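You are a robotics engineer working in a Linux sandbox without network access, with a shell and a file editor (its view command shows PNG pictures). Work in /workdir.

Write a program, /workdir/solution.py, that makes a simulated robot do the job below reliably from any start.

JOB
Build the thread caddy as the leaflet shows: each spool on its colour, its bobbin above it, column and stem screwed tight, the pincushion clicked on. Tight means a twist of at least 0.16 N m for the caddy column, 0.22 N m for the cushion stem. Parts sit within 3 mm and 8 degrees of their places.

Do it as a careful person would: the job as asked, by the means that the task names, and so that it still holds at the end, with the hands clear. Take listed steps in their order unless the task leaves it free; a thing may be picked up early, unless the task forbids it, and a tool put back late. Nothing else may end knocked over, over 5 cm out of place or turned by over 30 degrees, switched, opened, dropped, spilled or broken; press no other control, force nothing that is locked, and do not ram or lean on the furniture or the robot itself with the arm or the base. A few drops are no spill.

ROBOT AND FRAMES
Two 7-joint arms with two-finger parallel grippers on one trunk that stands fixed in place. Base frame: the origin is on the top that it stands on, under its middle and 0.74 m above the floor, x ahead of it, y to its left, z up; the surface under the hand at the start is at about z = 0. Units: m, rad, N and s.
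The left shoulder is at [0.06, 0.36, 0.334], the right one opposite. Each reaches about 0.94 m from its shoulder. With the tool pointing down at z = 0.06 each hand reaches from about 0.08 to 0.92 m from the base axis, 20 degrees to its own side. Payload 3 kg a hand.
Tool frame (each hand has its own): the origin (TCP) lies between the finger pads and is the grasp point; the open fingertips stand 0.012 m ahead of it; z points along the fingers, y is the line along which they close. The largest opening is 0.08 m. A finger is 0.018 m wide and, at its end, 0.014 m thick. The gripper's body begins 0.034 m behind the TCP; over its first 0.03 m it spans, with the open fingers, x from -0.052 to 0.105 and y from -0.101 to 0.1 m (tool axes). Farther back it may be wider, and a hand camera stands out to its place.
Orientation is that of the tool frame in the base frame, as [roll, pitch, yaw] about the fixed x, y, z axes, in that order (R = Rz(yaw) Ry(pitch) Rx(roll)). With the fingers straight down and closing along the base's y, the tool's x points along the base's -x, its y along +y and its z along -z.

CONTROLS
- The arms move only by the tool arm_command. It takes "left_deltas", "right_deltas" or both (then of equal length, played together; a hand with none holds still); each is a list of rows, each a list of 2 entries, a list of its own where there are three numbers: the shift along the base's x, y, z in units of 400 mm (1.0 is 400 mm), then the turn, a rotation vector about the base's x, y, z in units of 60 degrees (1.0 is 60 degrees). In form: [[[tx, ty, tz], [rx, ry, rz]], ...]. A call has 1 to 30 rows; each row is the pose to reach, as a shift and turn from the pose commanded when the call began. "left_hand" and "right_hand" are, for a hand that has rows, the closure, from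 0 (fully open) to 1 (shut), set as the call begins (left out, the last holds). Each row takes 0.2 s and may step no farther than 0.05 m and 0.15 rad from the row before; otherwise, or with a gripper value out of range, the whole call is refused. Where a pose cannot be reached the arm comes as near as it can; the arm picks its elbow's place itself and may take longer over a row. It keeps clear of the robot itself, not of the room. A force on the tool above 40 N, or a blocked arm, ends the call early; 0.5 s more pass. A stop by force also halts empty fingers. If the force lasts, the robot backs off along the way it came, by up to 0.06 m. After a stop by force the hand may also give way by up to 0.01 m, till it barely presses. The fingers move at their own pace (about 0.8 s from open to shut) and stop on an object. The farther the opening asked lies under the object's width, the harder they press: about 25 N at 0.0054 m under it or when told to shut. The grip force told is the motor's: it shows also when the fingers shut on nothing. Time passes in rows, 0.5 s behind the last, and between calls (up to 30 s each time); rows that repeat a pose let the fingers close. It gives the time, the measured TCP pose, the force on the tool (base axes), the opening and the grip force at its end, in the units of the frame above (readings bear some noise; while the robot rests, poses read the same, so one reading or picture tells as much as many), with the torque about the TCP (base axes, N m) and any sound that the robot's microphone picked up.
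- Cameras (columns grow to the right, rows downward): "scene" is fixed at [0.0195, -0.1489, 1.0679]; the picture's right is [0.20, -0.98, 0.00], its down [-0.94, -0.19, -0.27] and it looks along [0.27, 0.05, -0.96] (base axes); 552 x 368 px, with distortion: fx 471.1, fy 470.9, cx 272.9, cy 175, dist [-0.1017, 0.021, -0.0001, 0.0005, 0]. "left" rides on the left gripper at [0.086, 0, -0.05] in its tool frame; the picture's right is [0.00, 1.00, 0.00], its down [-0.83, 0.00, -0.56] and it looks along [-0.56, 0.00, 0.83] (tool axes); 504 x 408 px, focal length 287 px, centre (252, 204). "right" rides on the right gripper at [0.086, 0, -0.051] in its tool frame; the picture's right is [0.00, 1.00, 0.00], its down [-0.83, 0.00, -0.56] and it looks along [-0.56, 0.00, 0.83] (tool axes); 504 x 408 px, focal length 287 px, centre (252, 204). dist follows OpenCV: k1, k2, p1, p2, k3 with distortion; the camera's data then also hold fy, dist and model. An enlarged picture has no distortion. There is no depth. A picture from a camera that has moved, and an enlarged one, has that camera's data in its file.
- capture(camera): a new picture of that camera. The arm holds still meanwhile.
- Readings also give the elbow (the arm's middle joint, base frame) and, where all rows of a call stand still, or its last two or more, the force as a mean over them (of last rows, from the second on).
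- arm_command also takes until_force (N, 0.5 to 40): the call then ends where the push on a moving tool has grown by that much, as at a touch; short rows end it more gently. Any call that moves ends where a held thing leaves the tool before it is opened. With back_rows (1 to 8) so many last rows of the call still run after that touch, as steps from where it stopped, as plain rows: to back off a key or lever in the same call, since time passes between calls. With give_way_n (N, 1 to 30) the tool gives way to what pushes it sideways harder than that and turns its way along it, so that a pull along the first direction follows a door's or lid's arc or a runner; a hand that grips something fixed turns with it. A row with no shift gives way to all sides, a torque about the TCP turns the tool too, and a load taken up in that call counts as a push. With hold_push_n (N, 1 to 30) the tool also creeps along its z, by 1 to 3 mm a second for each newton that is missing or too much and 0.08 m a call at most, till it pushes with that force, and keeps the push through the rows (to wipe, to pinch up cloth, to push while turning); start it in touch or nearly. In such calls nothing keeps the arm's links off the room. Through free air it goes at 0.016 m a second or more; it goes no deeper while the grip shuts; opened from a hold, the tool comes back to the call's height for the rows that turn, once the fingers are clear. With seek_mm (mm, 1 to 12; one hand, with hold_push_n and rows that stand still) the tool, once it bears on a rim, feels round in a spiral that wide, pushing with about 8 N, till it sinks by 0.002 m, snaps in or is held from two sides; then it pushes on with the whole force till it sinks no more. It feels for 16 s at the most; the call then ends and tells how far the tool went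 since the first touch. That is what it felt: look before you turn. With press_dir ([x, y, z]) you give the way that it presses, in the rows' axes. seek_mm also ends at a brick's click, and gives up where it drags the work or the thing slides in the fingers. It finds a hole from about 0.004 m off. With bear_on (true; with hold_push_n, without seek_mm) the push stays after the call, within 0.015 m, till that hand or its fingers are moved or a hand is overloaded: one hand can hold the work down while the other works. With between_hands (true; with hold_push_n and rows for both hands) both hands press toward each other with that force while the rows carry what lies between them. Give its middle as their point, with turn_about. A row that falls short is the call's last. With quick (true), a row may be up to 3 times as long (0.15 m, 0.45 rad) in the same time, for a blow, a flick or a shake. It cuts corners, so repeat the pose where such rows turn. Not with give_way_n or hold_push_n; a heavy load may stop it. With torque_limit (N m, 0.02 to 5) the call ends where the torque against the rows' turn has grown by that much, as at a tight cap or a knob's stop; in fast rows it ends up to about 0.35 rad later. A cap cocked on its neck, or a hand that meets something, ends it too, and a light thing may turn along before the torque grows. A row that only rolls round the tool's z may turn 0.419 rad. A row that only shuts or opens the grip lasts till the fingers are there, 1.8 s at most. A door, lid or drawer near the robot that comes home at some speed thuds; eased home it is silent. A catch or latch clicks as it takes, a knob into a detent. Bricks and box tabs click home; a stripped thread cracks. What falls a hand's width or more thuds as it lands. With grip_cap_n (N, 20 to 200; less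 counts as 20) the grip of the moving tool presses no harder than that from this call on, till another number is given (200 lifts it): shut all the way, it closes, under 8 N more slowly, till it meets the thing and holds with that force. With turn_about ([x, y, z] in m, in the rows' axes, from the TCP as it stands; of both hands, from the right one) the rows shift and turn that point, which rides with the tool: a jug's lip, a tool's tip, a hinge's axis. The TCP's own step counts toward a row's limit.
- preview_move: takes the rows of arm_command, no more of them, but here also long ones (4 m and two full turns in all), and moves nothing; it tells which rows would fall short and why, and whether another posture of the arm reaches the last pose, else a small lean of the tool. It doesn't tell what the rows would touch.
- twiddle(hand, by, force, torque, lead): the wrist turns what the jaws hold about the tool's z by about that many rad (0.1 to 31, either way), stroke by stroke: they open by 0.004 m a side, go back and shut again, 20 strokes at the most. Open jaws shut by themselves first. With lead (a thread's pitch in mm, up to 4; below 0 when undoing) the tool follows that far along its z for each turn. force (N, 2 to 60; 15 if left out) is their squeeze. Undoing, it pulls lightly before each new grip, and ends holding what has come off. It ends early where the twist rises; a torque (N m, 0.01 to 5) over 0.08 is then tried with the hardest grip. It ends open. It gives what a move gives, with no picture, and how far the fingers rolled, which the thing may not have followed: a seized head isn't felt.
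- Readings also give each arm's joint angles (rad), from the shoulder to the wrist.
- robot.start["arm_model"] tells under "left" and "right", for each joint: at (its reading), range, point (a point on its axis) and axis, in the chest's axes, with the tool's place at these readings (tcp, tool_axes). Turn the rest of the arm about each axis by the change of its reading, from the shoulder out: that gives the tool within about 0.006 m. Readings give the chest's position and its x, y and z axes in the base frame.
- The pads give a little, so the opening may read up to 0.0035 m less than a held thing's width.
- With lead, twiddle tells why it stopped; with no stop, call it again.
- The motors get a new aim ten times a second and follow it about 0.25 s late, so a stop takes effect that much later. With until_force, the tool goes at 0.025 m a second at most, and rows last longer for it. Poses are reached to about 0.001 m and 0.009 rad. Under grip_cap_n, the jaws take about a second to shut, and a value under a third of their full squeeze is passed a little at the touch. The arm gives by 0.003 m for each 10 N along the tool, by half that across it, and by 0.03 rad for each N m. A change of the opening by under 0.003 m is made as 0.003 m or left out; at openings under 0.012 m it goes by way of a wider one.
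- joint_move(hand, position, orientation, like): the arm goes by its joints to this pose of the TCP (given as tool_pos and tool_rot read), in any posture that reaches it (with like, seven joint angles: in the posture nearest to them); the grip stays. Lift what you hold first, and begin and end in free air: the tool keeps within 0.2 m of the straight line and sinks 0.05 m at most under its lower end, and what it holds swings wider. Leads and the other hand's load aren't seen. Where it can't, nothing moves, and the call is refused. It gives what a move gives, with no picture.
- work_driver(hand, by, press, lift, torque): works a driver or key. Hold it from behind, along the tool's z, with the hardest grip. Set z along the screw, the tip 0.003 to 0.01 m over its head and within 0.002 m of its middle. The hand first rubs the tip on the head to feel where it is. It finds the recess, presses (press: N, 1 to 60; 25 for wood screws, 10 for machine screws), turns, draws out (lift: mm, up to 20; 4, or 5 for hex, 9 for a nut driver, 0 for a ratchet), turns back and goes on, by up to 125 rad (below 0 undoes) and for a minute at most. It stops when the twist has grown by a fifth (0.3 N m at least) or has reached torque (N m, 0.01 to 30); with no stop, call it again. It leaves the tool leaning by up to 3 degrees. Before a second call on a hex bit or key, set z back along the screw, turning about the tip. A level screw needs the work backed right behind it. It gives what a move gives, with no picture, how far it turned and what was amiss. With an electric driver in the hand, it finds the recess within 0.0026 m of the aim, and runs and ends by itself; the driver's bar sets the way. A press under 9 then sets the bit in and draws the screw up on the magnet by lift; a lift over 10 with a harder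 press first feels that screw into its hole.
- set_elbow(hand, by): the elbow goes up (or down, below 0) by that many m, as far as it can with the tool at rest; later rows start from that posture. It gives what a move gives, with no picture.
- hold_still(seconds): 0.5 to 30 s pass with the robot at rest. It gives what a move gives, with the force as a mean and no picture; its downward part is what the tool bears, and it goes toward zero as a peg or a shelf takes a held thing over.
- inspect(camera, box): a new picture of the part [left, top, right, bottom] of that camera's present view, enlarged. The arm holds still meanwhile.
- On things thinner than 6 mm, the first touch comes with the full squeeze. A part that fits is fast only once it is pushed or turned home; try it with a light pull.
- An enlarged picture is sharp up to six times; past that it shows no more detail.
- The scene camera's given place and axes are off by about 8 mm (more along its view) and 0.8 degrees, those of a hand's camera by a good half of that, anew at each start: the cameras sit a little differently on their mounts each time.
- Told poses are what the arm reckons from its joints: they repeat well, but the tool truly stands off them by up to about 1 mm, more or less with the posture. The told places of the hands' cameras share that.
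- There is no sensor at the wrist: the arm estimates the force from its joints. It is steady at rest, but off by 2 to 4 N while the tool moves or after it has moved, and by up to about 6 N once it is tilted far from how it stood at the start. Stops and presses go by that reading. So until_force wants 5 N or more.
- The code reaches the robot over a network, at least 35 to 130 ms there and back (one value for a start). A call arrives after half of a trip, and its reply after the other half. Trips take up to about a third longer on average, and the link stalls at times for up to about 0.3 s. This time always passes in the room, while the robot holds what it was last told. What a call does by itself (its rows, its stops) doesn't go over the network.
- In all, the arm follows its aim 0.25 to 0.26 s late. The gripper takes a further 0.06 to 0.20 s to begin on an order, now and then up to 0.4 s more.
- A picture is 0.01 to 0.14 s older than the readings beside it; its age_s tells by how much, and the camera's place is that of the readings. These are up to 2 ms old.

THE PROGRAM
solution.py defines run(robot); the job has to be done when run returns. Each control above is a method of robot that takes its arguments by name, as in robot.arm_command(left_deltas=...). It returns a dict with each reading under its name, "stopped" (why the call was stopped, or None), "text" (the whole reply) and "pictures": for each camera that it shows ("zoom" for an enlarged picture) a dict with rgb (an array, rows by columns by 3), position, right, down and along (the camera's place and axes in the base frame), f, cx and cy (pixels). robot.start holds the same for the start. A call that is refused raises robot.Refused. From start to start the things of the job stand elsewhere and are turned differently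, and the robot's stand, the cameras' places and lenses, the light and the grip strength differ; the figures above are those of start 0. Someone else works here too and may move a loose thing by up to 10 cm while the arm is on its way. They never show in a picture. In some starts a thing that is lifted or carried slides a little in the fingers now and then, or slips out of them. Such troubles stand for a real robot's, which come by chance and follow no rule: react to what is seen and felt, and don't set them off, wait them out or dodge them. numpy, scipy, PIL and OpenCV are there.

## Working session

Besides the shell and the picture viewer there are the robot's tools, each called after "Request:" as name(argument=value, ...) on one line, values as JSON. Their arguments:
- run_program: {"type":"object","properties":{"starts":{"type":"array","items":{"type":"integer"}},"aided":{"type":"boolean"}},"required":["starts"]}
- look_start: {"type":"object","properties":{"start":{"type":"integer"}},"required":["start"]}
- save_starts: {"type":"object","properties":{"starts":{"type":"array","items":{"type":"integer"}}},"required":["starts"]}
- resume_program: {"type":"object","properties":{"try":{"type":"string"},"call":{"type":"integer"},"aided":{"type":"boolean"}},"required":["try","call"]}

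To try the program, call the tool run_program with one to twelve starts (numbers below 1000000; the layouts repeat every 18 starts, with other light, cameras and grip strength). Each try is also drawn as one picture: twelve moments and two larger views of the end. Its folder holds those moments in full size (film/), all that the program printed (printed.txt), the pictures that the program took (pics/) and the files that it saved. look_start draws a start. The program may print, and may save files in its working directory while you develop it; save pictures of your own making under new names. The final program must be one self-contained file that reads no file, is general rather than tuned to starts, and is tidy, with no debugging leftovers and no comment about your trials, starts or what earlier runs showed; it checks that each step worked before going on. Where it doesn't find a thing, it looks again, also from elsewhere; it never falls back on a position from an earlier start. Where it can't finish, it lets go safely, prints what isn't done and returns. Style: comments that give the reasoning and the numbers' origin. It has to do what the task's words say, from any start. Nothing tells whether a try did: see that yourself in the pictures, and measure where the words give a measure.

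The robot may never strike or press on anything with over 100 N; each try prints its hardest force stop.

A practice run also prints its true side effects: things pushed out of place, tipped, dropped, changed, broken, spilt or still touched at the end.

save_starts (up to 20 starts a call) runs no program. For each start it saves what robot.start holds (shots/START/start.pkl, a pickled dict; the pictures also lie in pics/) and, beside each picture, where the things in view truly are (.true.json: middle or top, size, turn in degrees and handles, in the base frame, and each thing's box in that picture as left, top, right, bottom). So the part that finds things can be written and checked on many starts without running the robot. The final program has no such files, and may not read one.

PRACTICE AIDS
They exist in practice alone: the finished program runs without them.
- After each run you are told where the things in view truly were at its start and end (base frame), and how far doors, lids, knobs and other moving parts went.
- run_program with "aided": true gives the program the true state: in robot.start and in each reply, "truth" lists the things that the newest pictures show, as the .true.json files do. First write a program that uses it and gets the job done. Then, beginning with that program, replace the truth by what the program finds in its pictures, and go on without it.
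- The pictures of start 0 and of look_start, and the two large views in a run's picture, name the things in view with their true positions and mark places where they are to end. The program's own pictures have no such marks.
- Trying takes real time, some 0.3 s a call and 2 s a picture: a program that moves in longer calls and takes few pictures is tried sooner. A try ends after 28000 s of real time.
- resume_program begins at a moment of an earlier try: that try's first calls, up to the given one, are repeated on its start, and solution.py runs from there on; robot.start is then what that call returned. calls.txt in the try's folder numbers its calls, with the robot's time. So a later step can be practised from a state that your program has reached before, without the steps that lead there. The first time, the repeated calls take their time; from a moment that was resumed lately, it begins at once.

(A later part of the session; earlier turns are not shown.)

```bash
cd /workdir && cat src/20_view.py src/30_find.py src/40_chain.py
```

```text
# ---------------------------------------------------------------- measuring in pictures

class View:
    """A picture with the camera's pose, corrected by the hand's calibrated mount."""

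    def __init__(self, picture, hand, tool, gap, mount):
        self.rgb, self.hand, self.tool, self.gap = picture["rgb"], hand, tool, gap
        self.f = picture["f"]
        self.centre = np.array([picture["cx"], picture["cy"]]) - 0.5  # pixel i is centred on i + 0.5
        self.size = np.array(self.rgb.shape[1::-1])
        axes = Rotation.from_matrix(np.c_[picture["right"], picture["down"], picture["along"]]).as_matrix()
        self.told = Pose(picture["position"], axes)
        self.set_mount(mount)
        # On a log scale an edge is as strong in shade as in the light.
        self.log = cv2.GaussianBlur(np.log(self.rgb.astype(np.float32) + 25), (0, 0), 1.0)
        self._field = None

    def set_mount(self, mount):
        self.camera = self.told * Pose(mount[:3], turn(mount[3:]))
        self.eye = self.camera.p

    def project(self, points):
        q = self.camera.local(points)
        return self.centre + self.f * q[..., :2] / np.maximum(q[..., 2:], 1e-3)

    def ray(self, pixel):
        q = (np.asarray(pixel, float) - self.centre) / self.f
        return unit(np.concatenate([q, np.ones_like(q[..., :1])], -1) @ self.camera.R.T)

    def on_level(self, pixel, z):
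        ray = self.ray(pixel)
        return self.eye + ray * (z - self.eye[2]) / np.minimum(ray[..., 2:], -1e-3)

    def pixel_size(self, points):
        return np.maximum(self.camera.local(points)[..., 2], 1e-3) / self.f

    def shows(self, points, others=()):
        """Which points lie in the picture and are covered by neither a finger nor one of the others."""
        pixel = self.project(points)
        seen = np.all((pixel > 4) & (pixel < self.size - 5), -1) & (self.camera.local(points)[..., 2] > 0.02)
        eye = self.tool.local(self.eye)
        ray = self.tool.local(points) - eye + 1e-9
        for low, high in finger_boxes(self.gap):
            a, b = (low - 1.5 * MM - eye) / ray, (high + 1.5 * MM - eye) / ray
            enter, leave = np.minimum(a, b).max(-1), np.maximum(a, b).min(-1)
            seen &= (enter > leave) | (enter > 1)
        for other in others:
            seen[seen] = ~other.hides(points[seen], self.eye, other.pose, 0.8 * MM)
        return seen

    def colours(self, points):
        return sample(self.rgb, self.project(points)).astype(float)

    @property
    def field(self):
        if self._field is None:
            self._field = edge_field(self.log)
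        return self._field


def sample(image, pixels):
    """Bilinear samples at an array of pixel places (column, row) of any shape."""
    flat = np.asarray(pixels, np.float32).reshape(-1, 2)
    rows = np.pad(flat, ((0, 64 - len(flat) % 64), (0, 0))).reshape(-1, 64, 2)
    out = cv2.remap(image, rows, None, cv2.INTER_LINEAR, borderMode=cv2.BORDER_REPLICATE)
    return out.reshape(-1, *image.shape[2:])[:len(flat)].reshape(*np.shape(pixels)[:-1], *image.shape[2:])


def edge_field(log):
    """Each pixel's edge direction as a doubled angle, of length 1 at a clear edge
    and 0 on a plain face. Texture averages out in it and contrast does not count."""
    gx, gy = (cv2.Sobel(log, -1, *order, ksize=3, scale=1 / 8) for order in ((1, 0), (0, 1)))
    xx, xy, yy = dot(gx, gx), dot(gx, gy), dot(gy, gy)
    return np.dstack([xx - yy, 2 * xy]) / (xx + yy + 0.025 ** 2)[..., None]


def doubled(normals):
    return np.stack([normals[..., 0] ** 2 - normals[..., 1] ** 2, 2 * normals[..., 0] * normals[..., 1]], -1)


def outline(view, part, pose, others=()):
    """The part's edges that the view shows: points in the part, pixels, normals in the picture."""
    step = max(1.0 * MM, 3 * view.pixel_size(pose.p))
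    points, tangents = part.edges(pose, view.eye, step)
    seen = view.shows(pose(points), others)
    points, tangents = points[seen], tangents[seen]
    pixels = view.project(pose(points))
    along = unit(view.project(pose(points + 0.1 * MM * tangents)) - pixels)
    return points, pixels, along[:, ::-1] * [1, -1]


def agreement(view, part, pose, others=()):
    """How well the picture's edges bear out this pose: near 0 by chance, 0.5 to 0.9 if right."""
    _, pixels, normals = outline(view, part, pose, others)
    return dot(sample(view.field, pixels), doubled(normals)).mean() if len(pixels) >= 12 else 0.0


def evidence(view, part, pose, shifts, others):
    """For each shift of the pose, the agreement above chance summed along the outline.
    Unlike the mean, it does not favour a pose that hides its faint edges."""
    points, pixels, normals = outline(view, part, pose, others)
    once = np.unique(np.round(pixels / 4), axis=0, return_index=True)[1]
    pixels = view.project(pose(points[once]) + shifts[:, None])
    return (dot(sample(view.field, pixels), doubled(normals[once])) - 0.2).sum(1)


def match(view, part, pose, window, others=()):
    """For each model point the nearest clear edge along its normal, within the window (m)."""
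    points, pixels, normals = outline(view, part, pose, others)
    if not len(points):
        return points, pixels, normals
    reach = max(2.0, window / view.pixel_size(pose(points.mean(0))))
    offsets = np.arange(-np.ceil(reach) - 1, np.ceil(reach) + 1.1, 0.5)
    across = pixels[:, None] + offsets[:, None] * normals[:, None]
    along = normals[:, None, ::-1] * [1, -1]
    profile = sum(sample(view.log, across + k * along) for k in (-1, 0, 1)) / 3
    slope = norm(profile[:, 2:] - profile[:, :-2])
    before, here, after = slope[:, :-2], slope[:, 1:-1], slope[:, 2:]
    offsets = offsets[2:-2]
    merit = (here >= before) * (here > after) * here / (here + 0.04) * np.exp(-0.7 * (offsets / reach) ** 2)
    row, best = np.arange(len(points)), merit.argmax(1)
    a, b, c = before[row, best], here[row, best], after[row, best]
    found = offsets[best] + 0.25 * (a - c) / np.minimum(a - 2 * b + c, -1e-9)
    good = merit[row, best] > 0.22
    return points[good], (pixels + found[:, None] * normals)[good], normals[good]


def misses(view, pose, matches):
    """Distances (m) between the model's edges and the picture's."""
    points, pixels, normals = matches
    return dot(view.project(pose(points)) - pixels, normals) * view.pixel_size(pose(points))


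def fit(views, part, guess, spread, others=(), prior=None, axes=np.eye(3), window=1.5 * MM):
    """Refines a pose until the model's edges lie on the pictures'. spread gives,
    in the given axes, how far each shift and turn may be expected from prior."""
    prior = prior or guess
    scale = np.kron(np.eye(2), axes) * np.asarray(spread)
    pose = guess
    for width in np.geomspace(window, 0.4 * MM, 5):
        found = [match(v, part, pose, width, others) for v in views]
        count = sum(len(m[0]) for m in found)
        if count < 10:
            break
        for _ in range(3):
            error = np.concatenate([misses(v, pose, m) for v, m in zip(views, found)])
            slopes = np.array([np.concatenate([misses(v, pose.nudged(1e-5 * e), m) for v, m in zip(views, found)])
                               - error for e in np.eye(6)]).T / 1e-5
            # Neighbouring points err alike, so all together count as 30 of 0.1 mm each.
            weight = 30 / count / (0.1 * MM) ** 2 / (1 + (error / (0.3 * width)) ** 2) ** 2
            off, J = prior.way_to(pose), slopes @ scale
            normal = J.T @ (weight[:, None] * J) + np.eye(6)
            pose = prior.nudged(scale @ np.linalg.solve(normal, J.T @ (weight * (slopes @ off - error))))
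    return pose


def measure(view, part, expected, guesses, shifts, spread, others=(), axes=np.eye(3)):
    """The pose that the picture bears out best. Edges lie so close together that a fit can
    lock on the wrong ones, so it starts from the likeliest of all guesses and shifts."""
    rated = []
    for guess in guesses:
        merits = evidence(view, part, guess, shifts, others)
        rated.append((merits.max(), guess.shifted(shifts[merits.argmax()])))
    starts = [expected, *(pose for _, pose in sorted(rated, key=lambda r: -r[0])[:4])]
    poses = [fit([view], part, start, spread, others, expected, axes, 0.8 * MM) for start in starts]
    merits = [evidence(view, part, pose, np.zeros((1, 3)), others)[0] for pose in poses]
    merits[0] *= 1.04  # in a close call, nothing has moved
    return poses[np.argmax(merits)]


def lattice(reach, *steps):
    """All shifts that are whole numbers of these step vectors, each out to the reach."""
    counts = [np.arange(-(reach // norm(step)), reach // norm(step) + 1) for step in steps]
    return np.stack(np.meshgrid(*counts), -1).reshape(-1, len(steps)) @ np.array(steps)


# ---------------------------------------------------------------- finding things

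def search(view, part, rests, count):
    """Hints (score, pose) where the part may rest in one of these attitudes. The
    picture is laid flat on the level of the part's top outline, where that outline
    has the same shape everywhere, and is correlated with it."""
    level = rests[0](part.middle if rests[0].lies else part.face * Z)[2]
    height = view.eye[2] - level
    size = max(0.5 * MM, 0.9 * height / view.f, part.radius / 45)
    corners = view.on_level(CORNERS[:4, 1:] * view.size, level)[:, :2]
    low = np.maximum(corners.min(0), view.eye[:2] - 1.4 * height)
    shape = ((np.minimum(corners.max(0), view.eye[:2] + 1.4 * height) - low) / size).astype(int)
    if shape.min() < 8:
        return []
    lens = np.array([[view.f, 0, view.centre[0]], [0, view.f, view.centre[1]], [0, 0, 1]])
    warp = lens @ view.camera.R.T @ np.c_[size * X, size * Y, np.r_[low, level] - view.eye]
    smooth = cv2.GaussianBlur(view.log, (0, 0), max(0.1, 0.5 * size * view.f / height - 0.4))
    flat = cv2.warpPerspective(smooth, warp, tuple(shape), flags=cv2.INTER_LINEAR | cv2.WARP_INVERSE_MAP,
                               borderValue=(np.nan,) * 3)
    field, scores = np.nan_to_num(edge_field(flat)), []
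    for rest in rests:
        points, tangents = part.edges(rest, 10 * Z, size / 2)
        on_level = np.abs(rest(points)[:, 2] - level) < 3.5 * MM
        points, tangents = rest(points[on_level])[:, :2], unit((tangents[on_level] @ rest.R.T)[:, :2])
        n = int(np.abs(points).max() / size) + 2
        cell = np.round(points / size).astype(int) + n
        stencil = np.zeros((2 * n + 1, 2 * n + 1, 2), np.float32)
        np.add.at(stencil, (cell[:, 1], cell[:, 0]), -doubled(tangents) / len(points))
        scores.append(cv2.matchTemplate(np.pad(field, ((n, n), (n, n), (0, 0))), stencil, cv2.TM_CCORR))
    best, which = np.max(scores, 0), np.argmax(scores, 0)
    apart = np.ones((int(part.radius / size) | 1,) * 2)
    peaks = np.argwhere((best == cv2.dilate(best, apart)) & (best > 0.2))
    peaks = peaks[np.argsort(-best[tuple(peaks.T)])[:count]]
    return [(best[i, j], rests[which[i, j]].shifted(np.r_[low + size * np.array([j, i]), 0])) for i, j in peaks]


def support(views, part, pose, others):
    """The agreement of the better half of the views that show enough of the part."""
    scores = np.array([agreement(v, part, pose, others) for v in views])
    scores = np.sort(scores[scores != 0])[::-1]
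    return scores[:len(scores) // 2 + 1].mean() if len(scores) else 0.0


def confirm(views, part, pose, others):
    """Refines a rough pose in all the views that show it; gives its support and the pose."""
    showing = [v for v in views if v.shows(pose(part.middle)[None])[0]]
    near = [o for o in others if norm(o.pose.p - pose.p) < 0.2]
    pose = fit(showing, part, pose, [4 * MM, 4 * MM, 2 * MM, 0, 0, 0.15], near, window=3 * MM)
    return support(showing, part, pose, near), pose


def find(views, part, rests, others, count=1):
    """The best borne-out poses (support, pose) of things of this shape, clear of the others."""
    clusters = []
    for score, pose in sorted((h for v in views for h in search(v, part, rests, 2 * count + 4)), key=lambda h: -h[0]):
        if not any(o.covers(pose(part.middle)) for o in others):
            near = [c for c in clusters if norm(c[1](part.middle) - pose(part.middle)) < part.radius / 2]
            if near:
                near[0][0] += score
            else:
                clusters.append([score, pose])
    found = []
    for _, pose in sorted(clusters, key=lambda c: -c[0])[:count + 5]:
        found.append(confirm(views, part, pose, others))
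    found.sort(key=lambda f: -f[0])
    middles = [pose(part.middle) for _, pose in found]
    return [f for i, f in enumerate(found) if all(norm(middles[i] - m) > part.radius for m in middles[:i])][:count]


def upright(yaws=(0,), z=0.002):
    return [Pose(z * Z, spin(Z, yaw)) for yaw in yaws]


def standing(part):
    return upright(np.radians(np.arange(0, 120, 8)) if part.keyed else (0,))


def fallen(part):
    """The ways in which it can lie on its side. It rests on its two widest
    rings, so the stem's cap lifts its axis by 8 degrees."""
    if part.kind in ("tier", "cushion"):
        return []
    slope, yaws = (0.14 if part.kind == "stem" else 0.0), np.radians(np.arange(0, 180 if part.colour else 360, 10))
    poses = [Pose(0 * Z, spin(Z, yaw) @ spin(Y, np.pi / 2 - slope)) for yaw in yaws]
    return [resting(part, pose.shifted(-pose(part.middle)), 0.002) for pose in poses]


def resting(part, pose, level):
    return pose.shifted((level - pose(part.skin)[:, 2].min()) * Z)


def tint(views, points, normals, others=()):
    """The median colour at points of a surface, from the views that face them
    well enough, scaled so that brightness drops out."""
    rgb = [np.zeros((0, 3))]
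    for view in views:
        facing = points[dot(unit(view.eye - points), normals) > 0.3]
        rgb.append(view.colours(facing[view.shows(facing, others)]))
    rgb = np.vstack(rgb)
    return np.median(rgb / (rgb.max(1, keepdims=True) + 1), 0) if len(rgb) else np.full(3, np.nan)


def thread_tint(views, part, pose, others):
    """A bobbin's ends have its colour; a spool shows it only on its side."""
    if part.kind == "bobbin":
        points = np.vstack([circle(6.7 * MM, h) for h in (0, part.length)])
        normals = np.repeat([-Z, Z], len(points) // 2, 0)
    else:
        points = np.vstack([circle(14 * MM, h * MM) for h in (16, 22, 28, 34)])
        normals = unit(points * [1, 1, 0])
    return tint(views, pose(points), normals @ pose.R.T, others)


def unlike(tints, colours):
    """A table of how unlike each tint is to each colour. Sheen whitens a thread
    by its angle to the camera, so the hue counts for more than the saturation."""
    def code(rgb):
        chroma = np.asarray(rgb) @ np.array([[1, 0], [-0.5, 0.866], [-0.5, -0.866]])
        return np.c_[unit(chroma), norm(chroma)]
    return np.nan_to_num(norm(code(tints)[:, None] - code([TINTS[c] for c in colours])) ** 2, nan=1.0)


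def by_dots(views, pose, pegs):
    """A base or tier fits its outline at several turns; the dots' colours tell the right one."""
    tints = [tint(views, pose(at + circle(8 * MM, 0)), Z) for at in pegs.values()]
    misfit = [np.trace(unlike(np.roll(tints, -k, 0), pegs)) for k in range(len(pegs))]
    return pose * Pose(0 * Z, spin(Z, 2 * np.pi * np.argmin(misfit) / len(pegs)))


def calibrate(views, base):
    """The error of a hand camera's mount, from its pictures of the base: the shift
    and turn for which they all show the base in one place. Also gives that place."""
    sightings = []
    for view in views:
        for score, pose in search(view, base, [Pose(0 * Z, base.pose.R)], 1):
            if score > 0.45 and norm(pose.p - base.pose.p) < 0.04:
                pose = fit([view], base, pose, [0.01, 0.01, 0.01, 0.02, 0.02, 0.05], window=3 * MM)
                if agreement(view, base, pose) > 0.55:
                    sightings.append((view, match(view, base, pose, 0.5 * MM)))

    def errors(x):
        # A view is good to a thousandth of its distance; the task gives the mounts' errors as 5 mm and 0.5 degrees.
        pose = base.pose.nudged(np.r_[x[6:9], 0, 0, x[9]])
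        for view, _ in sightings:
            view.set_mount(x[:6])
        seen = [misses(view, pose, m) * np.sqrt(6 / len(m[0])) / (0.001 * norm(view.told.p - base.pose.p))
                for view, m in sightings]
        return np.concatenate([*seen, x[:3] / (5 * MM), x[3:6] / 0.009, [pose.p[2] / (0.5 * MM)]])

    x = least_squares(errors, np.zeros(10), x_scale=1e-3).x
    for view in views:
        view.set_mount(x[:6])
    return x[:6], base.pose.nudged(np.r_[x[6:9], 0, 0, x[9]])


# ---------------------------------------------------------------- the arms' shape and reach

def angle_about(axis, a, b):
    return np.arctan2(dot(np.cross(a, b), axis), dot(a, b) - dot(a, axis) * dot(b, axis))


def two_turns(k1, k2, a, b, branch):
    """Angles for which spin(k1) spin(k2) a = b (Paden and Kahan's second problem)."""
    c, n = k1 @ k2, np.cross(k1, k2)
    u = (dot(b, k1) - c * dot(a, k2)) / (1 - c * c)
    v = (dot(a, k2) - c * dot(b, k1)) / (1 - c * c)
    w = branch * np.sqrt((dot(a, a) - u * u - v * v - 2 * u * v * c) / (n @ n))
    between = u[..., None] * k1 + v[..., None] * k2 + w[..., None] * n
    return angle_about(k1, between, b), angle_about(k2, a, between)


class Chain:
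    """An arm's kinematics, from the joint axes that robot.start tells."""

    def __init__(self, start, hand):
        model, chest = start["arm_model"][hand], np.array(start["chest position"])
        self.at = np.array(model["at"])
        self.low, self.high = np.array(model["range"]).T
        self.points, self.axes = np.array(model["point"]) + chest, unit(np.array(model["axis"]))
        self.tool = Pose(model["tcp"] + chest, Rotation.from_matrix(np.array(model["tool_axes"]).T).as_matrix())
        self.shoulder = self.points[1]

    def forward(self, q):
        """TCP, tool axes and joint points for one posture or many."""
        R, t, joints = np.eye(3), np.zeros(q.shape[:-1] + (3,)), []
        for i in range(7):
            joints.append(apply(R, self.points[i]) + t)
            R = R @ spin(self.axes[i], q[..., i] - self.at[i])
            t = joints[-1] - apply(R, self.points[i])
        return apply(R, self.tool.p) + t, R @ self.tool.R, np.stack(joints, -2)

    def pose(self, q):
        return Pose(*self.forward(q)[:2])

    def postures(self, pose):
        """All postures for a tool pose. Once the last joint is chosen, the wrist's
        place fixes the elbow angle and the other joints follow in closed form."""
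        last, wrist_branch, shoulder_branch = (
            g.ravel() for g in np.meshgrid(np.linspace(self.low[6], self.high[6], 200), [1, -1], [1, -1]))
        S, E, W, F = self.points[[1, 3, 5, 6]]
        k = self.axes
        R7 = pose.R @ self.tool.R.T
        R6 = R7 @ spin(k[6], self.at[6] - last)
        wrist = pose.p + R7 @ (F - self.tool.p) + apply(R6, W - F)
        a, b = S - E, W - E
        bend = angle_about(k[3], a, b)
        with np.errstate(invalid="ignore"):
            d4 = np.sign(bend) * np.arccos((a @ a + b @ b - norm(wrist - S) ** 2) / (2 * norm(a) * norm(b))) - bend
            R4 = spin(k[3], d4)
            d5, d6 = two_turns(k[4], k[5], apply(flip(R6), S - wrist), apply(flip(R4), a) - b, wrist_branch)
            R3 = R6 @ flip(R4 @ spin(k[4], d5) @ spin(k[5], d6))
            d1, d2 = two_turns(k[0], k[1], k[2], apply(R3, k[2]), shoulder_branch)
            d3 = angle_about(k[2], k[3], apply(flip(spin(k[0], d1) @ spin(k[1], d2)) @ R3, k[3]))
        middle = (self.low + self.high) / 2
        q = middle + wrap(np.c_[d1, d2, d3, d4, d5, d6, last - self.at[6]] + self.at - middle)
        return q[self.slack(q) > 0.06]

    def slack(self, q):
        return np.minimum(q - self.low, self.high - q).min(-1)

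    def strain(self, q):
        """0 for a relaxed posture: elbow up, wrist not rolled over, joints off their stops."""
        near_stop = np.clip(0.3 - np.minimum(q - self.low, self.high - q), 0, None)
        return 0.5 * q[..., 2] ** 2 + 0.2 * q[..., 4] ** 2 + 40 * (near_stop ** 2).sum(-1)

    def follow(self, q, pose):
        """The posture for the pose that is nearest to q; None if the arm would have to swing round."""
        postures = self.postures(pose)
        apart = norm(postures - q)
        return postures[apart.argmin()] if len(postures) and apart.min() < 1.2 else None

    def balls(self, q):
        """The links as balls (x, y, z, radius): the first seven are shoulder and upper
        arm, then come elbow, forearm and wrist. The joints' housings stand out sideways."""
        _, R, joints = self.forward(q)
        S, knuckle, E, W, F = joints[[1, 2, 3, 5, 6]]
        across, turned = [], np.eye(3)
        for axis, angle in zip(self.axes, q - self.at):
            across.append(turned @ axis)
            turned = turned @ spin(axis, angle)
        limbs = ((S - 0.072 * across[1], S + 0.072 * across[1], 0.058, 3), (0.75 * S + 0.25 * knuckle, knuckle, 0.06, 4),
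                 (E - 0.055 * across[3], E + 0.055 * across[3], 0.058, 2), (E, W + 0.078 * across[5], 0.053, 7),
                 (0.5 * (E + W), W, 0.05, 4), (F - 0.107 * R[:, 2], F, 0.048, 3))
        return np.array([(*(a + (b - a) * k / (n - 1)), r) for a, b, r, n in limbs for k in range(n)])


# The hand in tool axes, measured in side views: palm, the box on its back,
# the camera, the camera's bar and the wrist's flange with its handle.
HAND_BOXES = np.array([[(-0.020, -0.101, -0.105), (0.020, 0.101, -0.034)],
                       [(-0.052, -0.016, -0.085), (-0.020, 0.016, -0.045)],
                       [(0.072, -0.020, -0.085), (0.108, 0.020, -0.050)],
                       [(0.020, -0.008, -0.100), (0.080, 0.008, -0.064)],
                       [(-0.045, -0.105, -0.160), (0.045, 0.105, -0.100)]])
AMPLE = 0.04  # more room than this makes no difference


def hand_boxes(gap):
    return np.vstack([HAND_BOXES, finger_boxes(gap)])


def lowest(tool, boxes):
    return (tool.p[2] + np.where(CORNERS, boxes[:, 1:], boxes[:, :1]) @ tool.R[2]).min()


def clearance(tool, boxes, balls, floor=-1.0):
    """Least distance, up to AMPLE, from boxes in tool axes to the balls and the floor."""
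    bottom = lowest(tool, boxes)
    balls = balls[balls[:, 2] + balls[:, 3] > bottom - AMPLE]
    centres = np.ascontiguousarray(tool.local(balls[:, :3]).T, np.float32)
    middle, half = boxes.mean(1).astype(np.float32), ((boxes[:, 1] - boxes[:, 0]) / 2).astype(np.float32)
    outside = np.maximum(np.abs(centres - middle[..., None]) - half[..., None], 0)
    distance = np.sqrt(np.einsum("bin,bin->bn", outside, outside).min(0)) - balls[:, 3]
    return min(bottom - floor, distance.min(initial=AMPLE))


def gap_between(a, b):
    """Least distance, up to AMPLE, between two sets of balls."""
    b = b[b[:, 2] + b[:, 3] > (a[:, 2] - a[:, 3]).min() - AMPLE]
    return (cdist(a[:, :3], b[:, :3]) - a[:, 3:] - b[:, 3]).min(initial=AMPLE)


def as_balls(points, radius=0.0):
    return np.c_[points, np.full(len(points), radius)]
```

```bash
cd /workdir && cat src/50_scene.py src/60_arm.py
```

```text
# ---------------------------------------------------------------- what stands on the table

TRAY_FLOOR = 0.004
LARGE_FIRST = ("tier", "stem", "column", "cushion", "spool", "bobbin")  # a large part's detail can pass for a small one
FOUND = 0.5  # support; a part that is there has 0.6 to 0.9, a chance likeness up to 0.4
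# The robot's own fixed parts: the camera post with its foot and cross bar, and the arms' pedestals.
POST = np.vstack([as_balls(Solid([(60, 0), (60, 70)]).skin(0.01)),
                  as_balls(np.linspace((-0.1, 0, 0.1), (0.06, 0, 0.1), 9), 0.04),
                  as_balls(np.linspace((-0.01, 0, 0.12), (-0.14, 0, 0.65), 19), 0.045)])
PEDESTAL = np.vstack([as_balls(Solid([(78, 0), (78, 140), (62, 165), (62, 330)], at=(0.004, 0, 0)).skin(0.01)),
                      as_balls(np.array(list(itertools.product(np.linspace(-0.15, 0.01, 17), (-0.087, 0.087),
                                                               (0.008, 0.02)))), 0.008),
                      as_balls(np.linspace((-0.1, 0, 0.03), (-0.03, 0, 0.05), 5), 0.07)])
# Room that the hands leave free, in a tray's axes: behind the left one for the leaflet
# (A3, leaning back at 60 degrees), beside the right one for the heap of cloth.
LEAFLET_ROOM = np.array([(0.15 + 0.5 * s + max(0, s - 0.3), y, 0.87 * min(s, 0.3))
                         for s in np.arange(0, 0.4, 0.012) for y in np.arange(-0.26, 0.35, 0.015)])
CLOTH_ROOM = Solid([(125, 0), (115, 30), (65, 115)], at=(0.105, -0.28, 0)).skin(0.012)


class Scene:
    def __init__(self):
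        self.base = Part("base")
        self.base.fitted = True
        column = Part("column", None, self.base, BASE_TOP * Z, 0.009)
        self.tier = Part("tier", None, column, COLUMN_TOP * Z, 0.034)
        stem = Part("stem", None, self.tier, HUB_TOP * Z, 0.008)
        cushion = Part("cushion", None, stem, CAP_TOP * Z, 0.008)

        def threads(anchor, pegs):
            return [Part(kind, colour, anchor, pegs[colour] + z * Z, PEG_LENGTH - z)
                    for kind, z in (("spool", 0), ("bobbin", SPOOL_LENGTH)) for colour in reversed(pegs)]

        self.parts = [column, *threads(self.base, LOWER), self.tier, stem, *threads(self.tier, UPPER), cushion]
        self.trays, self.surveyed = [], False
        self.fixed = POST

    def things(self, but=None):
        return [p for p in (self.base, *self.parts) if p.pose is not None and p is not but]

    def near(self, point, but=None):
        """The things that could cover this point from a camera."""
        return [p for p in self.things(but) if norm((p.pose.p - point)[:2]) < 0.15 + p.radius]

    def balls(self, but=None):
        return np.vstack([self.fixed, *(as_balls(p.pose(p.skin)) for p in self.things(but) + self.trays)])

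    def floor(self, point):
        inside = any(np.all(np.abs(t.pose.local(point)[:2]) < Rim.half) for t in self.trays)
        return TRAY_FLOOR if inside else 0.0

    @property
    def safe_level(self):
        """Hands travel above every loose part, since someone may have moved one."""
        if not self.surveyed:
            return 0.29  # the leaflet is the tallest thing
        return max((p.skin[:, 2].max() for p in self.parts if not p.fitted), default=0.05)

    def assembly(self, piece):
        """A piece of the caddy with all that is fitted on it, as one part."""
        whole = piece.at(piece.pose)
        whole.solids = [solid.moved(piece.pose.local(p.pose(solid.at)))
                        for p in self.things() if p.fitted and p.rests_on(piece) for solid in p.solids]
        return whole

    def move_caddy(self, piece, pose):
        """Takes a new measure of one piece of the caddy. All of it shifts along; what rests on the piece turns too."""
        old = piece.pose
        turned = spin(Z, bearing(pose.R[:, 0]) - bearing(old.R[:, 0]))
        for part in self.things():
            if part.fitted:
                R = turned if part.rests_on(piece) else np.eye(3)
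                part.pose = Pose(pose.p + R @ (part.pose.p - old.p), R @ part.pose.R)

    def find_base(self, views):
        """Finds the base anew, in the one view that shows it best: until the cameras are
        calibrated, views don't agree. If spools hide its dots, it is taken to have turned the least."""
        base, rests = self.base, upright(np.radians(np.arange(0, 72, 6)), 0)
        score, pose, view = max(((*f, v) for v in views for f in find([v], base, rests, [])),
                                key=lambda f: f[0], default=(0, None, None))
        if score < FOUND:
            raise Setback("the base is not to be seen")
        pose = Pose(at_height(pose.p, 0), pose.R)
        if any(p.fitted for p in self.parts if p.colour):
            pose = min((pose * Pose(0 * Z, spin(Z, k * 2 * np.pi / 5)) for k in range(5)),
                       key=lambda p: base.apart(p, base.pose))
        else:
            pose = by_dots([view], pose, LOWER)
        base.pose = base.pose or pose
        self.move_caddy(base, pose)

    def check(self, views):
        """Measures the base and the loose parts again, and forgets the places of those that are gone."""
        score, pose = confirm(views, self.base, self.base.pose, self.things(self.base))
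        if score > FOUND:
            self.move_caddy(self.base, Pose(at_height(pose.p, 0), pose.R))
        else:
            self.find_base(views)
        for part in self.things():
            if not (part.fitted or part.on_pin):
                score, pose = confirm(views, part, part.pose, self.things(part))
                part.pose = Pose(at_height(pose.p, part.pose.p[2]), pose.R) if score > FOUND else None

    def find_parts(self, views):
        """Finds the parts as they are laid out, standing."""
        for kind in LARGE_FIRST:
            wanted = [p for p in self.parts if p.kind == kind]
            found = find(views, wanted[0], standing(wanted[0]), self.things(), len(wanted))
            # The cushion's plain round outline needs more support: a few other things have one like it.
            self.assign(views, wanted, [pose for score, pose in found if score > (0.75 if kind == "cushion" else FOUND)])

    def hunches(self, views, wanted):
        """Poses, standing or fallen, in which these parts of one kind may be; the likeliest first."""
        part = wanted[0]
        found = [f for rests in (standing(part), fallen(part)) if rests
                 for f in find(views, part, rests, self.things(), len(wanted) + 1)]
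        return [resting(part, pose, self.floor(pose(part.middle)))
                for score, pose in sorted(found, key=lambda f: -f[0]) if score > 0.2]

    def assign(self, views, wanted, poses):
        """Tells which of these parts of one kind is in which pose, by their colours."""
        pairs = zip(poses, wanted)
        if poses and wanted[0].colour:
            twins = [wanted[0].at(pose) for pose in poses]
            tints = [thread_tint(views, t, t.pose, [o for o in self.things() + twins if o is not t]) for t in twins]
            chosen = linear_sum_assignment(unlike(tints, [p.colour for p in wanted]))
            pairs = [(poses[i], wanted[j]) for i, j in zip(*chosen)]
        for pose, part in pairs:
            pose = resting(part, pose, self.floor(min(pose(part.skin), key=lambda point: point[2])))
            part.pose = by_dots(views, pose, UPPER) if part.keyed else pose

    def find_trays(self, views):
        """The leaflet's print can pass for a tray, but only the trays flank the base."""
        tray, yaw = Part("tray"), bearing(self.base.pose.R[:, 0])
        found = find(views, tray, upright(yaw + np.radians(np.arange(-25, 26, 2.5)), 0), [self.base], 4)
        for side, room in ((1, LEAFLET_ROOM), (-1, CLOTH_ROOM)):
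            for score, pose in found:
                ahead, beside, _ = self.base.pose.local(pose.p)
                if score > 0.6 and abs(ahead) < 0.2 and 0.15 < side * beside < 0.45:
                    self.trays.append(tray.at(Pose(at_height(pose.p, 0), pose.R)))
                    self.fixed = np.vstack([self.fixed, as_balls(pose(room), 3 * MM)])
                    break
        self.surveyed = True


# ---------------------------------------------------------------- moving an arm

CAMERA, CAMERA_AXIS = np.array([0.086, 0, -0.05]), np.array([-0.56, 0, 0.83])  # in tool axes
# High up on its own side, where it is in no picture and in nobody's way. The shoulder
# itself faces the table's middle, so that its wide housing stands across the way there.
PARKED = np.array([0.65, -0.2, -1.55, 1.0, -0.2, 2.1, -0.8])
HAND_KEEPS, LINK_KEEPS = 0.018, 0.008  # the robot stops about this far short of itself
ELBOW_PLAY = 0.02  # elbow and forearm are squarer than balls, and in rows the arm picks its elbow's place itself
TOUCH = 7  # N; the force reading is off by up to 4 N while the arm moves


class Space:
    """What an arm has to keep clear of: the things on the table, and the robot with its other arm."""

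    def __init__(self, arm, other_posture=PARKED, but=None):
        self.chain, self.things = arm.chain, arm.scene.balls(but)
        pedestals = [PEDESTAL + np.r_[a.chain.shoulder[:2], 0, 0] for a in (arm, arm.other)]
        hand = [*arm.other.chain.pose(other_posture)((0.02, 0, -0.07)), 0.115]
        self.robot = np.vstack([*pedestals, arm.other.chain.balls(other_posture), hand])

    def room(self, q, boxes, floor=-1.0):
        """A posture's least clearances from the things, and from the robot beyond what it keeps anyway."""
        tool, links = self.chain.pose(q), self.chain.balls(q)
        padded = np.vstack([links[7:-3] + (0, 0, 0, ELBOW_PLAY), links[-3:]])
        things = min(clearance(tool, boxes, self.things, floor), gap_between(padded, self.things),
                     (padded[:, 2] - padded[:, 3]).min())
        robot = min(clearance(tool, boxes, np.vstack([self.robot, links[:7]])) - HAND_KEEPS,
                    gap_between(links[7:], self.robot) - LINK_KEEPS)
        return np.array([things, robot])


class Arm:
    def __init__(self, robot, hand, readings, scene):
        self.robot, self.hand, self.readings, self.scene = robot, hand, readings, scene
        self.chain = Chain(robot.start, hand)
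        self.other = None
        self.mount = np.zeros(6)
        self.first_tool = self.tool
        self.load = self.hold = None  # the held part, and its pose in tool axes
        self.aim = self.tool  # the pose last commanded, from which rows count
        self.shunned = []  # tool poses that it set out for without success
        self.heard = ""  # the sounds since it last gripped something

    def call(self, control, **arguments):
        try:
            reply = getattr(self.robot, control)(**arguments)
        except self.robot.Refused as refusal:
            raise Setback(f"{control} was refused: {refusal}") from None
        self.readings.update(reply)
        self.heard += reply["text"].partition("heard:")[2]
        return reply

    def read(self, name):
        return np.array(self.readings[f"{self.hand}_{name}"], float)

    @property
    def tool(self):
        return Pose(self.read("tool_pos"), Rotation.from_euler("xyz", self.read("tool_rot")).as_matrix())

    @property
    def q(self):
        return self.read("joint angles")

    @property
    def gap(self):
        return float(self.read("finger_gap"))

    @property
    def carried(self):
        """The load where it is now, as a list of one or none."""
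        return [self.load.at(self.tool * self.hold)] if self.load else []

    def boxes(self):
        """The hand and its load."""
        boxes = hand_boxes(self.gap)
        return boxes if self.load is None else np.vstack([boxes, load_box(self.load, self.hold)])

    def check_grip(self):
        if self.load and self.gap < 0.4 * GRIPS[self.load.kind][1]:
            part, self.load = self.load, None
            raise Setback(f"the {part.name} is not in the fingers")

    # ---- short, straight moves

    def deltas(self, poses):
        return {f"{self.hand}_deltas": [[((pose.p - self.aim.p) / 0.4).tolist(),
                                         (rotvec(pose.R @ self.aim.R.T) / (np.pi / 3)).tolist()] for pose in poses]}

    def rows(self, poses, **options):
        """Goes through the poses in one call. Tells whether it reached the last."""
        stopped = self.call("arm_command", **self.deltas(poses), **options)["stopped"]
        reached = not stopped and norm(poses[-1].p - self.tool.p) < 4 * MM
        self.aim = poses[-1] if reached else self.tool
        return reached

    def line(self, pose, step=0.025):
        way = self.aim.way_to(pose)
        n = int(np.clip(np.ceil(max(norm(way[:3]) / step, norm(way[3:]) / 0.08)), 1, 30))
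        return [self.aim.nudged(k / n * way) for k in range(1, n + 1)]

    def check_way(self, poses):
        """An arm that can't follow its rows strays from them, which it must not do among the parts."""
        if "fall short" in self.call("preview_move", **self.deltas(poses))["text"]:
            raise Detour(f"the {self.hand} arm would fall short")

    def go(self, poses):
        if not self.rows(poses):
            raise Setback(f"the {self.hand} arm was stopped: {self.readings['stopped'] or 'it fell short'}")

    def move(self, pose):
        self.go(self.line(pose))

    def settle(self, pose):
        """A move ends within a millimetre; the joints' friction decides where. Another try may do better."""
        for _ in range(4):
            self.move(pose)
            if norm((pose.p - self.tool.p)[:2]) < 0.5 * MM:
                break
            self.aim = Pose(0.5 * (self.aim.p + self.tool.p), self.aim.R)

    def feel(self, pose, step=0.005):
        """Goes down toward the pose until it touches something, and gives the height that is
        left. A stop counts as a touch only if a second try gets no farther."""
        for _ in range(4):
            start, before = self.aim, self.tool.p[2]
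            if self.rows(self.line(pose, step), until_force=TOUCH):
                break
            # After a stop the commanded pose lies on the line, as far along as the tool got.
            way = start.way_to(pose)
            self.aim = start.nudged(way * np.clip((self.tool.p[2] - start.p[2]) / min(way[2], -1e-6), 0, 1))
            self.check_grip()
            if before - self.tool.p[2] < 1.5 * MM:
                break
        return self.tool.p[2] - pose.p[2]

    def descend(self, pose):
        """Comes down among the parts by feel, for someone may just have moved one under the hand."""
        if self.feel(pose) > 2.5 * MM:
            raise Setback(f"the {self.hand} hand met something on its way down")

    def press(self, force):
        """Pushes straight down for 2 s; the push stays on."""
        self.call("arm_command", **self.deltas([self.aim] * 10), hold_push_n=force, press_dir=[0, 0, -1])
        self.aim = Pose(at_height(self.aim.p, self.tool.p[2]), self.aim.R)

    def rise(self):
        """Straight up, until the hand and its load are clear of everything or the arm is at its end."""
        boxes, things = self.boxes(), self.scene.balls()
        poses = [self.aim.shifted(rise * Z) for rise in np.arange(0, 0.25, 0.01)]
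        free = next((p for p in poses if clearance(p, boxes, things, self.scene.safe_level) > 0.014), poses[-1])
        if free is not poses[0]:
            self.rows(self.line(free, 0.025))

    def set_gap(self, gap):
        self.rows([self.aim], **{f"{self.hand}_hand": float(np.clip(1 - gap / 0.08, 0, 1))})

    # ---- long moves

    def free_route(self, goal):
        """A way through joint space: the direct one, else a higher one, else a roundabout one."""
        space, boxes, start = Space(self, self.other.q), self.boxes(), self.q

        def room(q):
            return space.room(q, boxes, self.scene.safe_level)

        def free(*route):
            return all(np.all(room(q) > margin) for q in divide(route, 0.04))

        # The ends may be tight, but the way between them is no tighter, and it never touches.
        margin = np.clip(np.minimum(room(start), room(goal)) - 2 * MM, (1 * MM, -1), (0.018, 0.01))
        if free(start, goal):
            return [start, goal]
        for rise in (0.04, 0.08, 0.14, 0.22):
            ends = [self.chain.follow(q, self.chain.pose(q).shifted(rise * Z)) for q in (start, goal)]
            route = [start, *(q for q in ends if q is not None), goal]
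            if free(*route):
                return route
        route = roundabout(start, goal, free, self.chain.low + 0.1, self.chain.high - 0.1)
        if route is None:
            raise Detour(f"no free way for the {self.hand} arm")
        return route

    def travel(self, goal):
        """Goes to a posture by a way that is clear of everything known, in hops so short that the
        robot's own path stays close to it. If the arm takes up another posture, the rest is planned anew."""
        self.rise()
        for _ in range(5):
            for q in divide(self.free_route(goal), 0.8):
                self.hop(q)
                if np.abs(self.q - q).max() > 0.3:
                    break
            if norm(q - goal) < 1e-6:
                return
        raise Detour(f"the {self.hand} arm does not keep to its way")

    def hop(self, q):
        pose = self.chain.pose(q)
        try:
            reply = self.call("joint_move", hand=self.hand, position=pose.p.tolist(), like=q.tolist(),
                              orientation=Rotation.from_matrix(pose.R).as_euler("xyz").tolist())
        except Setback:
            # joint_move keeps a hand's width from the robot's own parts; rows may come nearer.
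            poses = [self.chain.pose(between) for between in divide([self.q, q], 0.025)]
            for i in range(0, len(poses), 30):
                self.check_way(poses[i:i + 30])
                self.go(poses[i:i + 30])
            return
        self.aim = self.tool if reply["stopped"] else pose
        if reply["stopped"]:
            raise Setback(f"the {self.hand} arm was stopped: {reply['stopped']}")

    def park(self):
        if np.abs(self.q - PARKED).max() > 0.2:
            self.travel(PARKED)

    # ---- the hand's camera

    def view_from(self, tool):
        """The camera at this tool pose, for telling what it would show; the picture in it is the first one."""
        view = View(self.robot.start["pictures"][self.hand], self.hand, tool, self.gap, np.zeros(6))
        view.told = tool * self.first_tool.inverse() * view.told
        view.set_mount(self.mount)
        return view

    def look(self, points=None):
        """The whole picture, or one enlarged round these points."""
        if points is None:
            picture = self.call("capture", camera=self.hand)["pictures"][self.hand]
        else:
            view = self.view_from(self.tool)
            low, high = (np.clip(end(view.project(points), 0), 0, view.size) for end in (np.min, np.max))
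            # Pixels finer than 0.16 mm would only show how the parts differ from their models.
            least = max(1 / 6, 0.16 * MM / view.pixel_size(points).min())
            half = view.size / 2 * min(1, max(least, *(high - low + 12) / view.size))
            centre = np.clip((low + high) / 2, half, view.size - half)
            box = np.round(np.r_[centre - half, centre + half]).astype(int).tolist()
            picture = self.call("inspect", camera=self.hand, box=box)["pictures"]["zoom"]
        return View(picture, self.hand, self.tool, self.gap, self.mount)


def divide(route, step):
    """Postures along a route, at most `step` rad apart; the light last joint may turn thrice as far."""
    for a, b in zip(route, route[1:]):
        n = int(np.ceil(np.abs((b - a) / [1, 1, 1, 1, 1.5, 1.5, 3]).max() / step - 1e-6))
        yield from (a + (b - a) * k / n for k in range(1, n + 1))


def roundabout(start, goal, free, low, high):
    """Grows random trees of free ways from both ends until they meet, then cuts the corners."""
    dice, trees = np.random.default_rng(0), ([[start]], [[goal]])
    for k in range(2000):
        tree, facing = trees[k % 2], trees[1 - k % 2]
        way = tree[dice.integers(len(tree))]
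        way = [*way, np.clip(way[-1] + 0.25 * dice.normal(size=7), low, high)]
        if free(*way[-2:]):
            tree.append(way)
            rest = min(facing, key=lambda other: norm(other[-1] - way[-1]))
            if free(way[-1], rest[-1]):
                route = way + rest[::-1] if tree is trees[0] else rest + way[::-1]
                kept = [0]
                while kept[-1] < len(route) - 1:
                    ahead = range(len(route) - 1, kept[-1] + 1, -1)
                    kept.append(next((i for i in ahead if free(route[kept[-1]], route[i])), kept[-1] + 1))
                return [route[i] for i in kept]
    return None


def load_box(part, hold):
    points = hold(part.skin)
    return np.array([[points.min(0), points.max(0)]])
```

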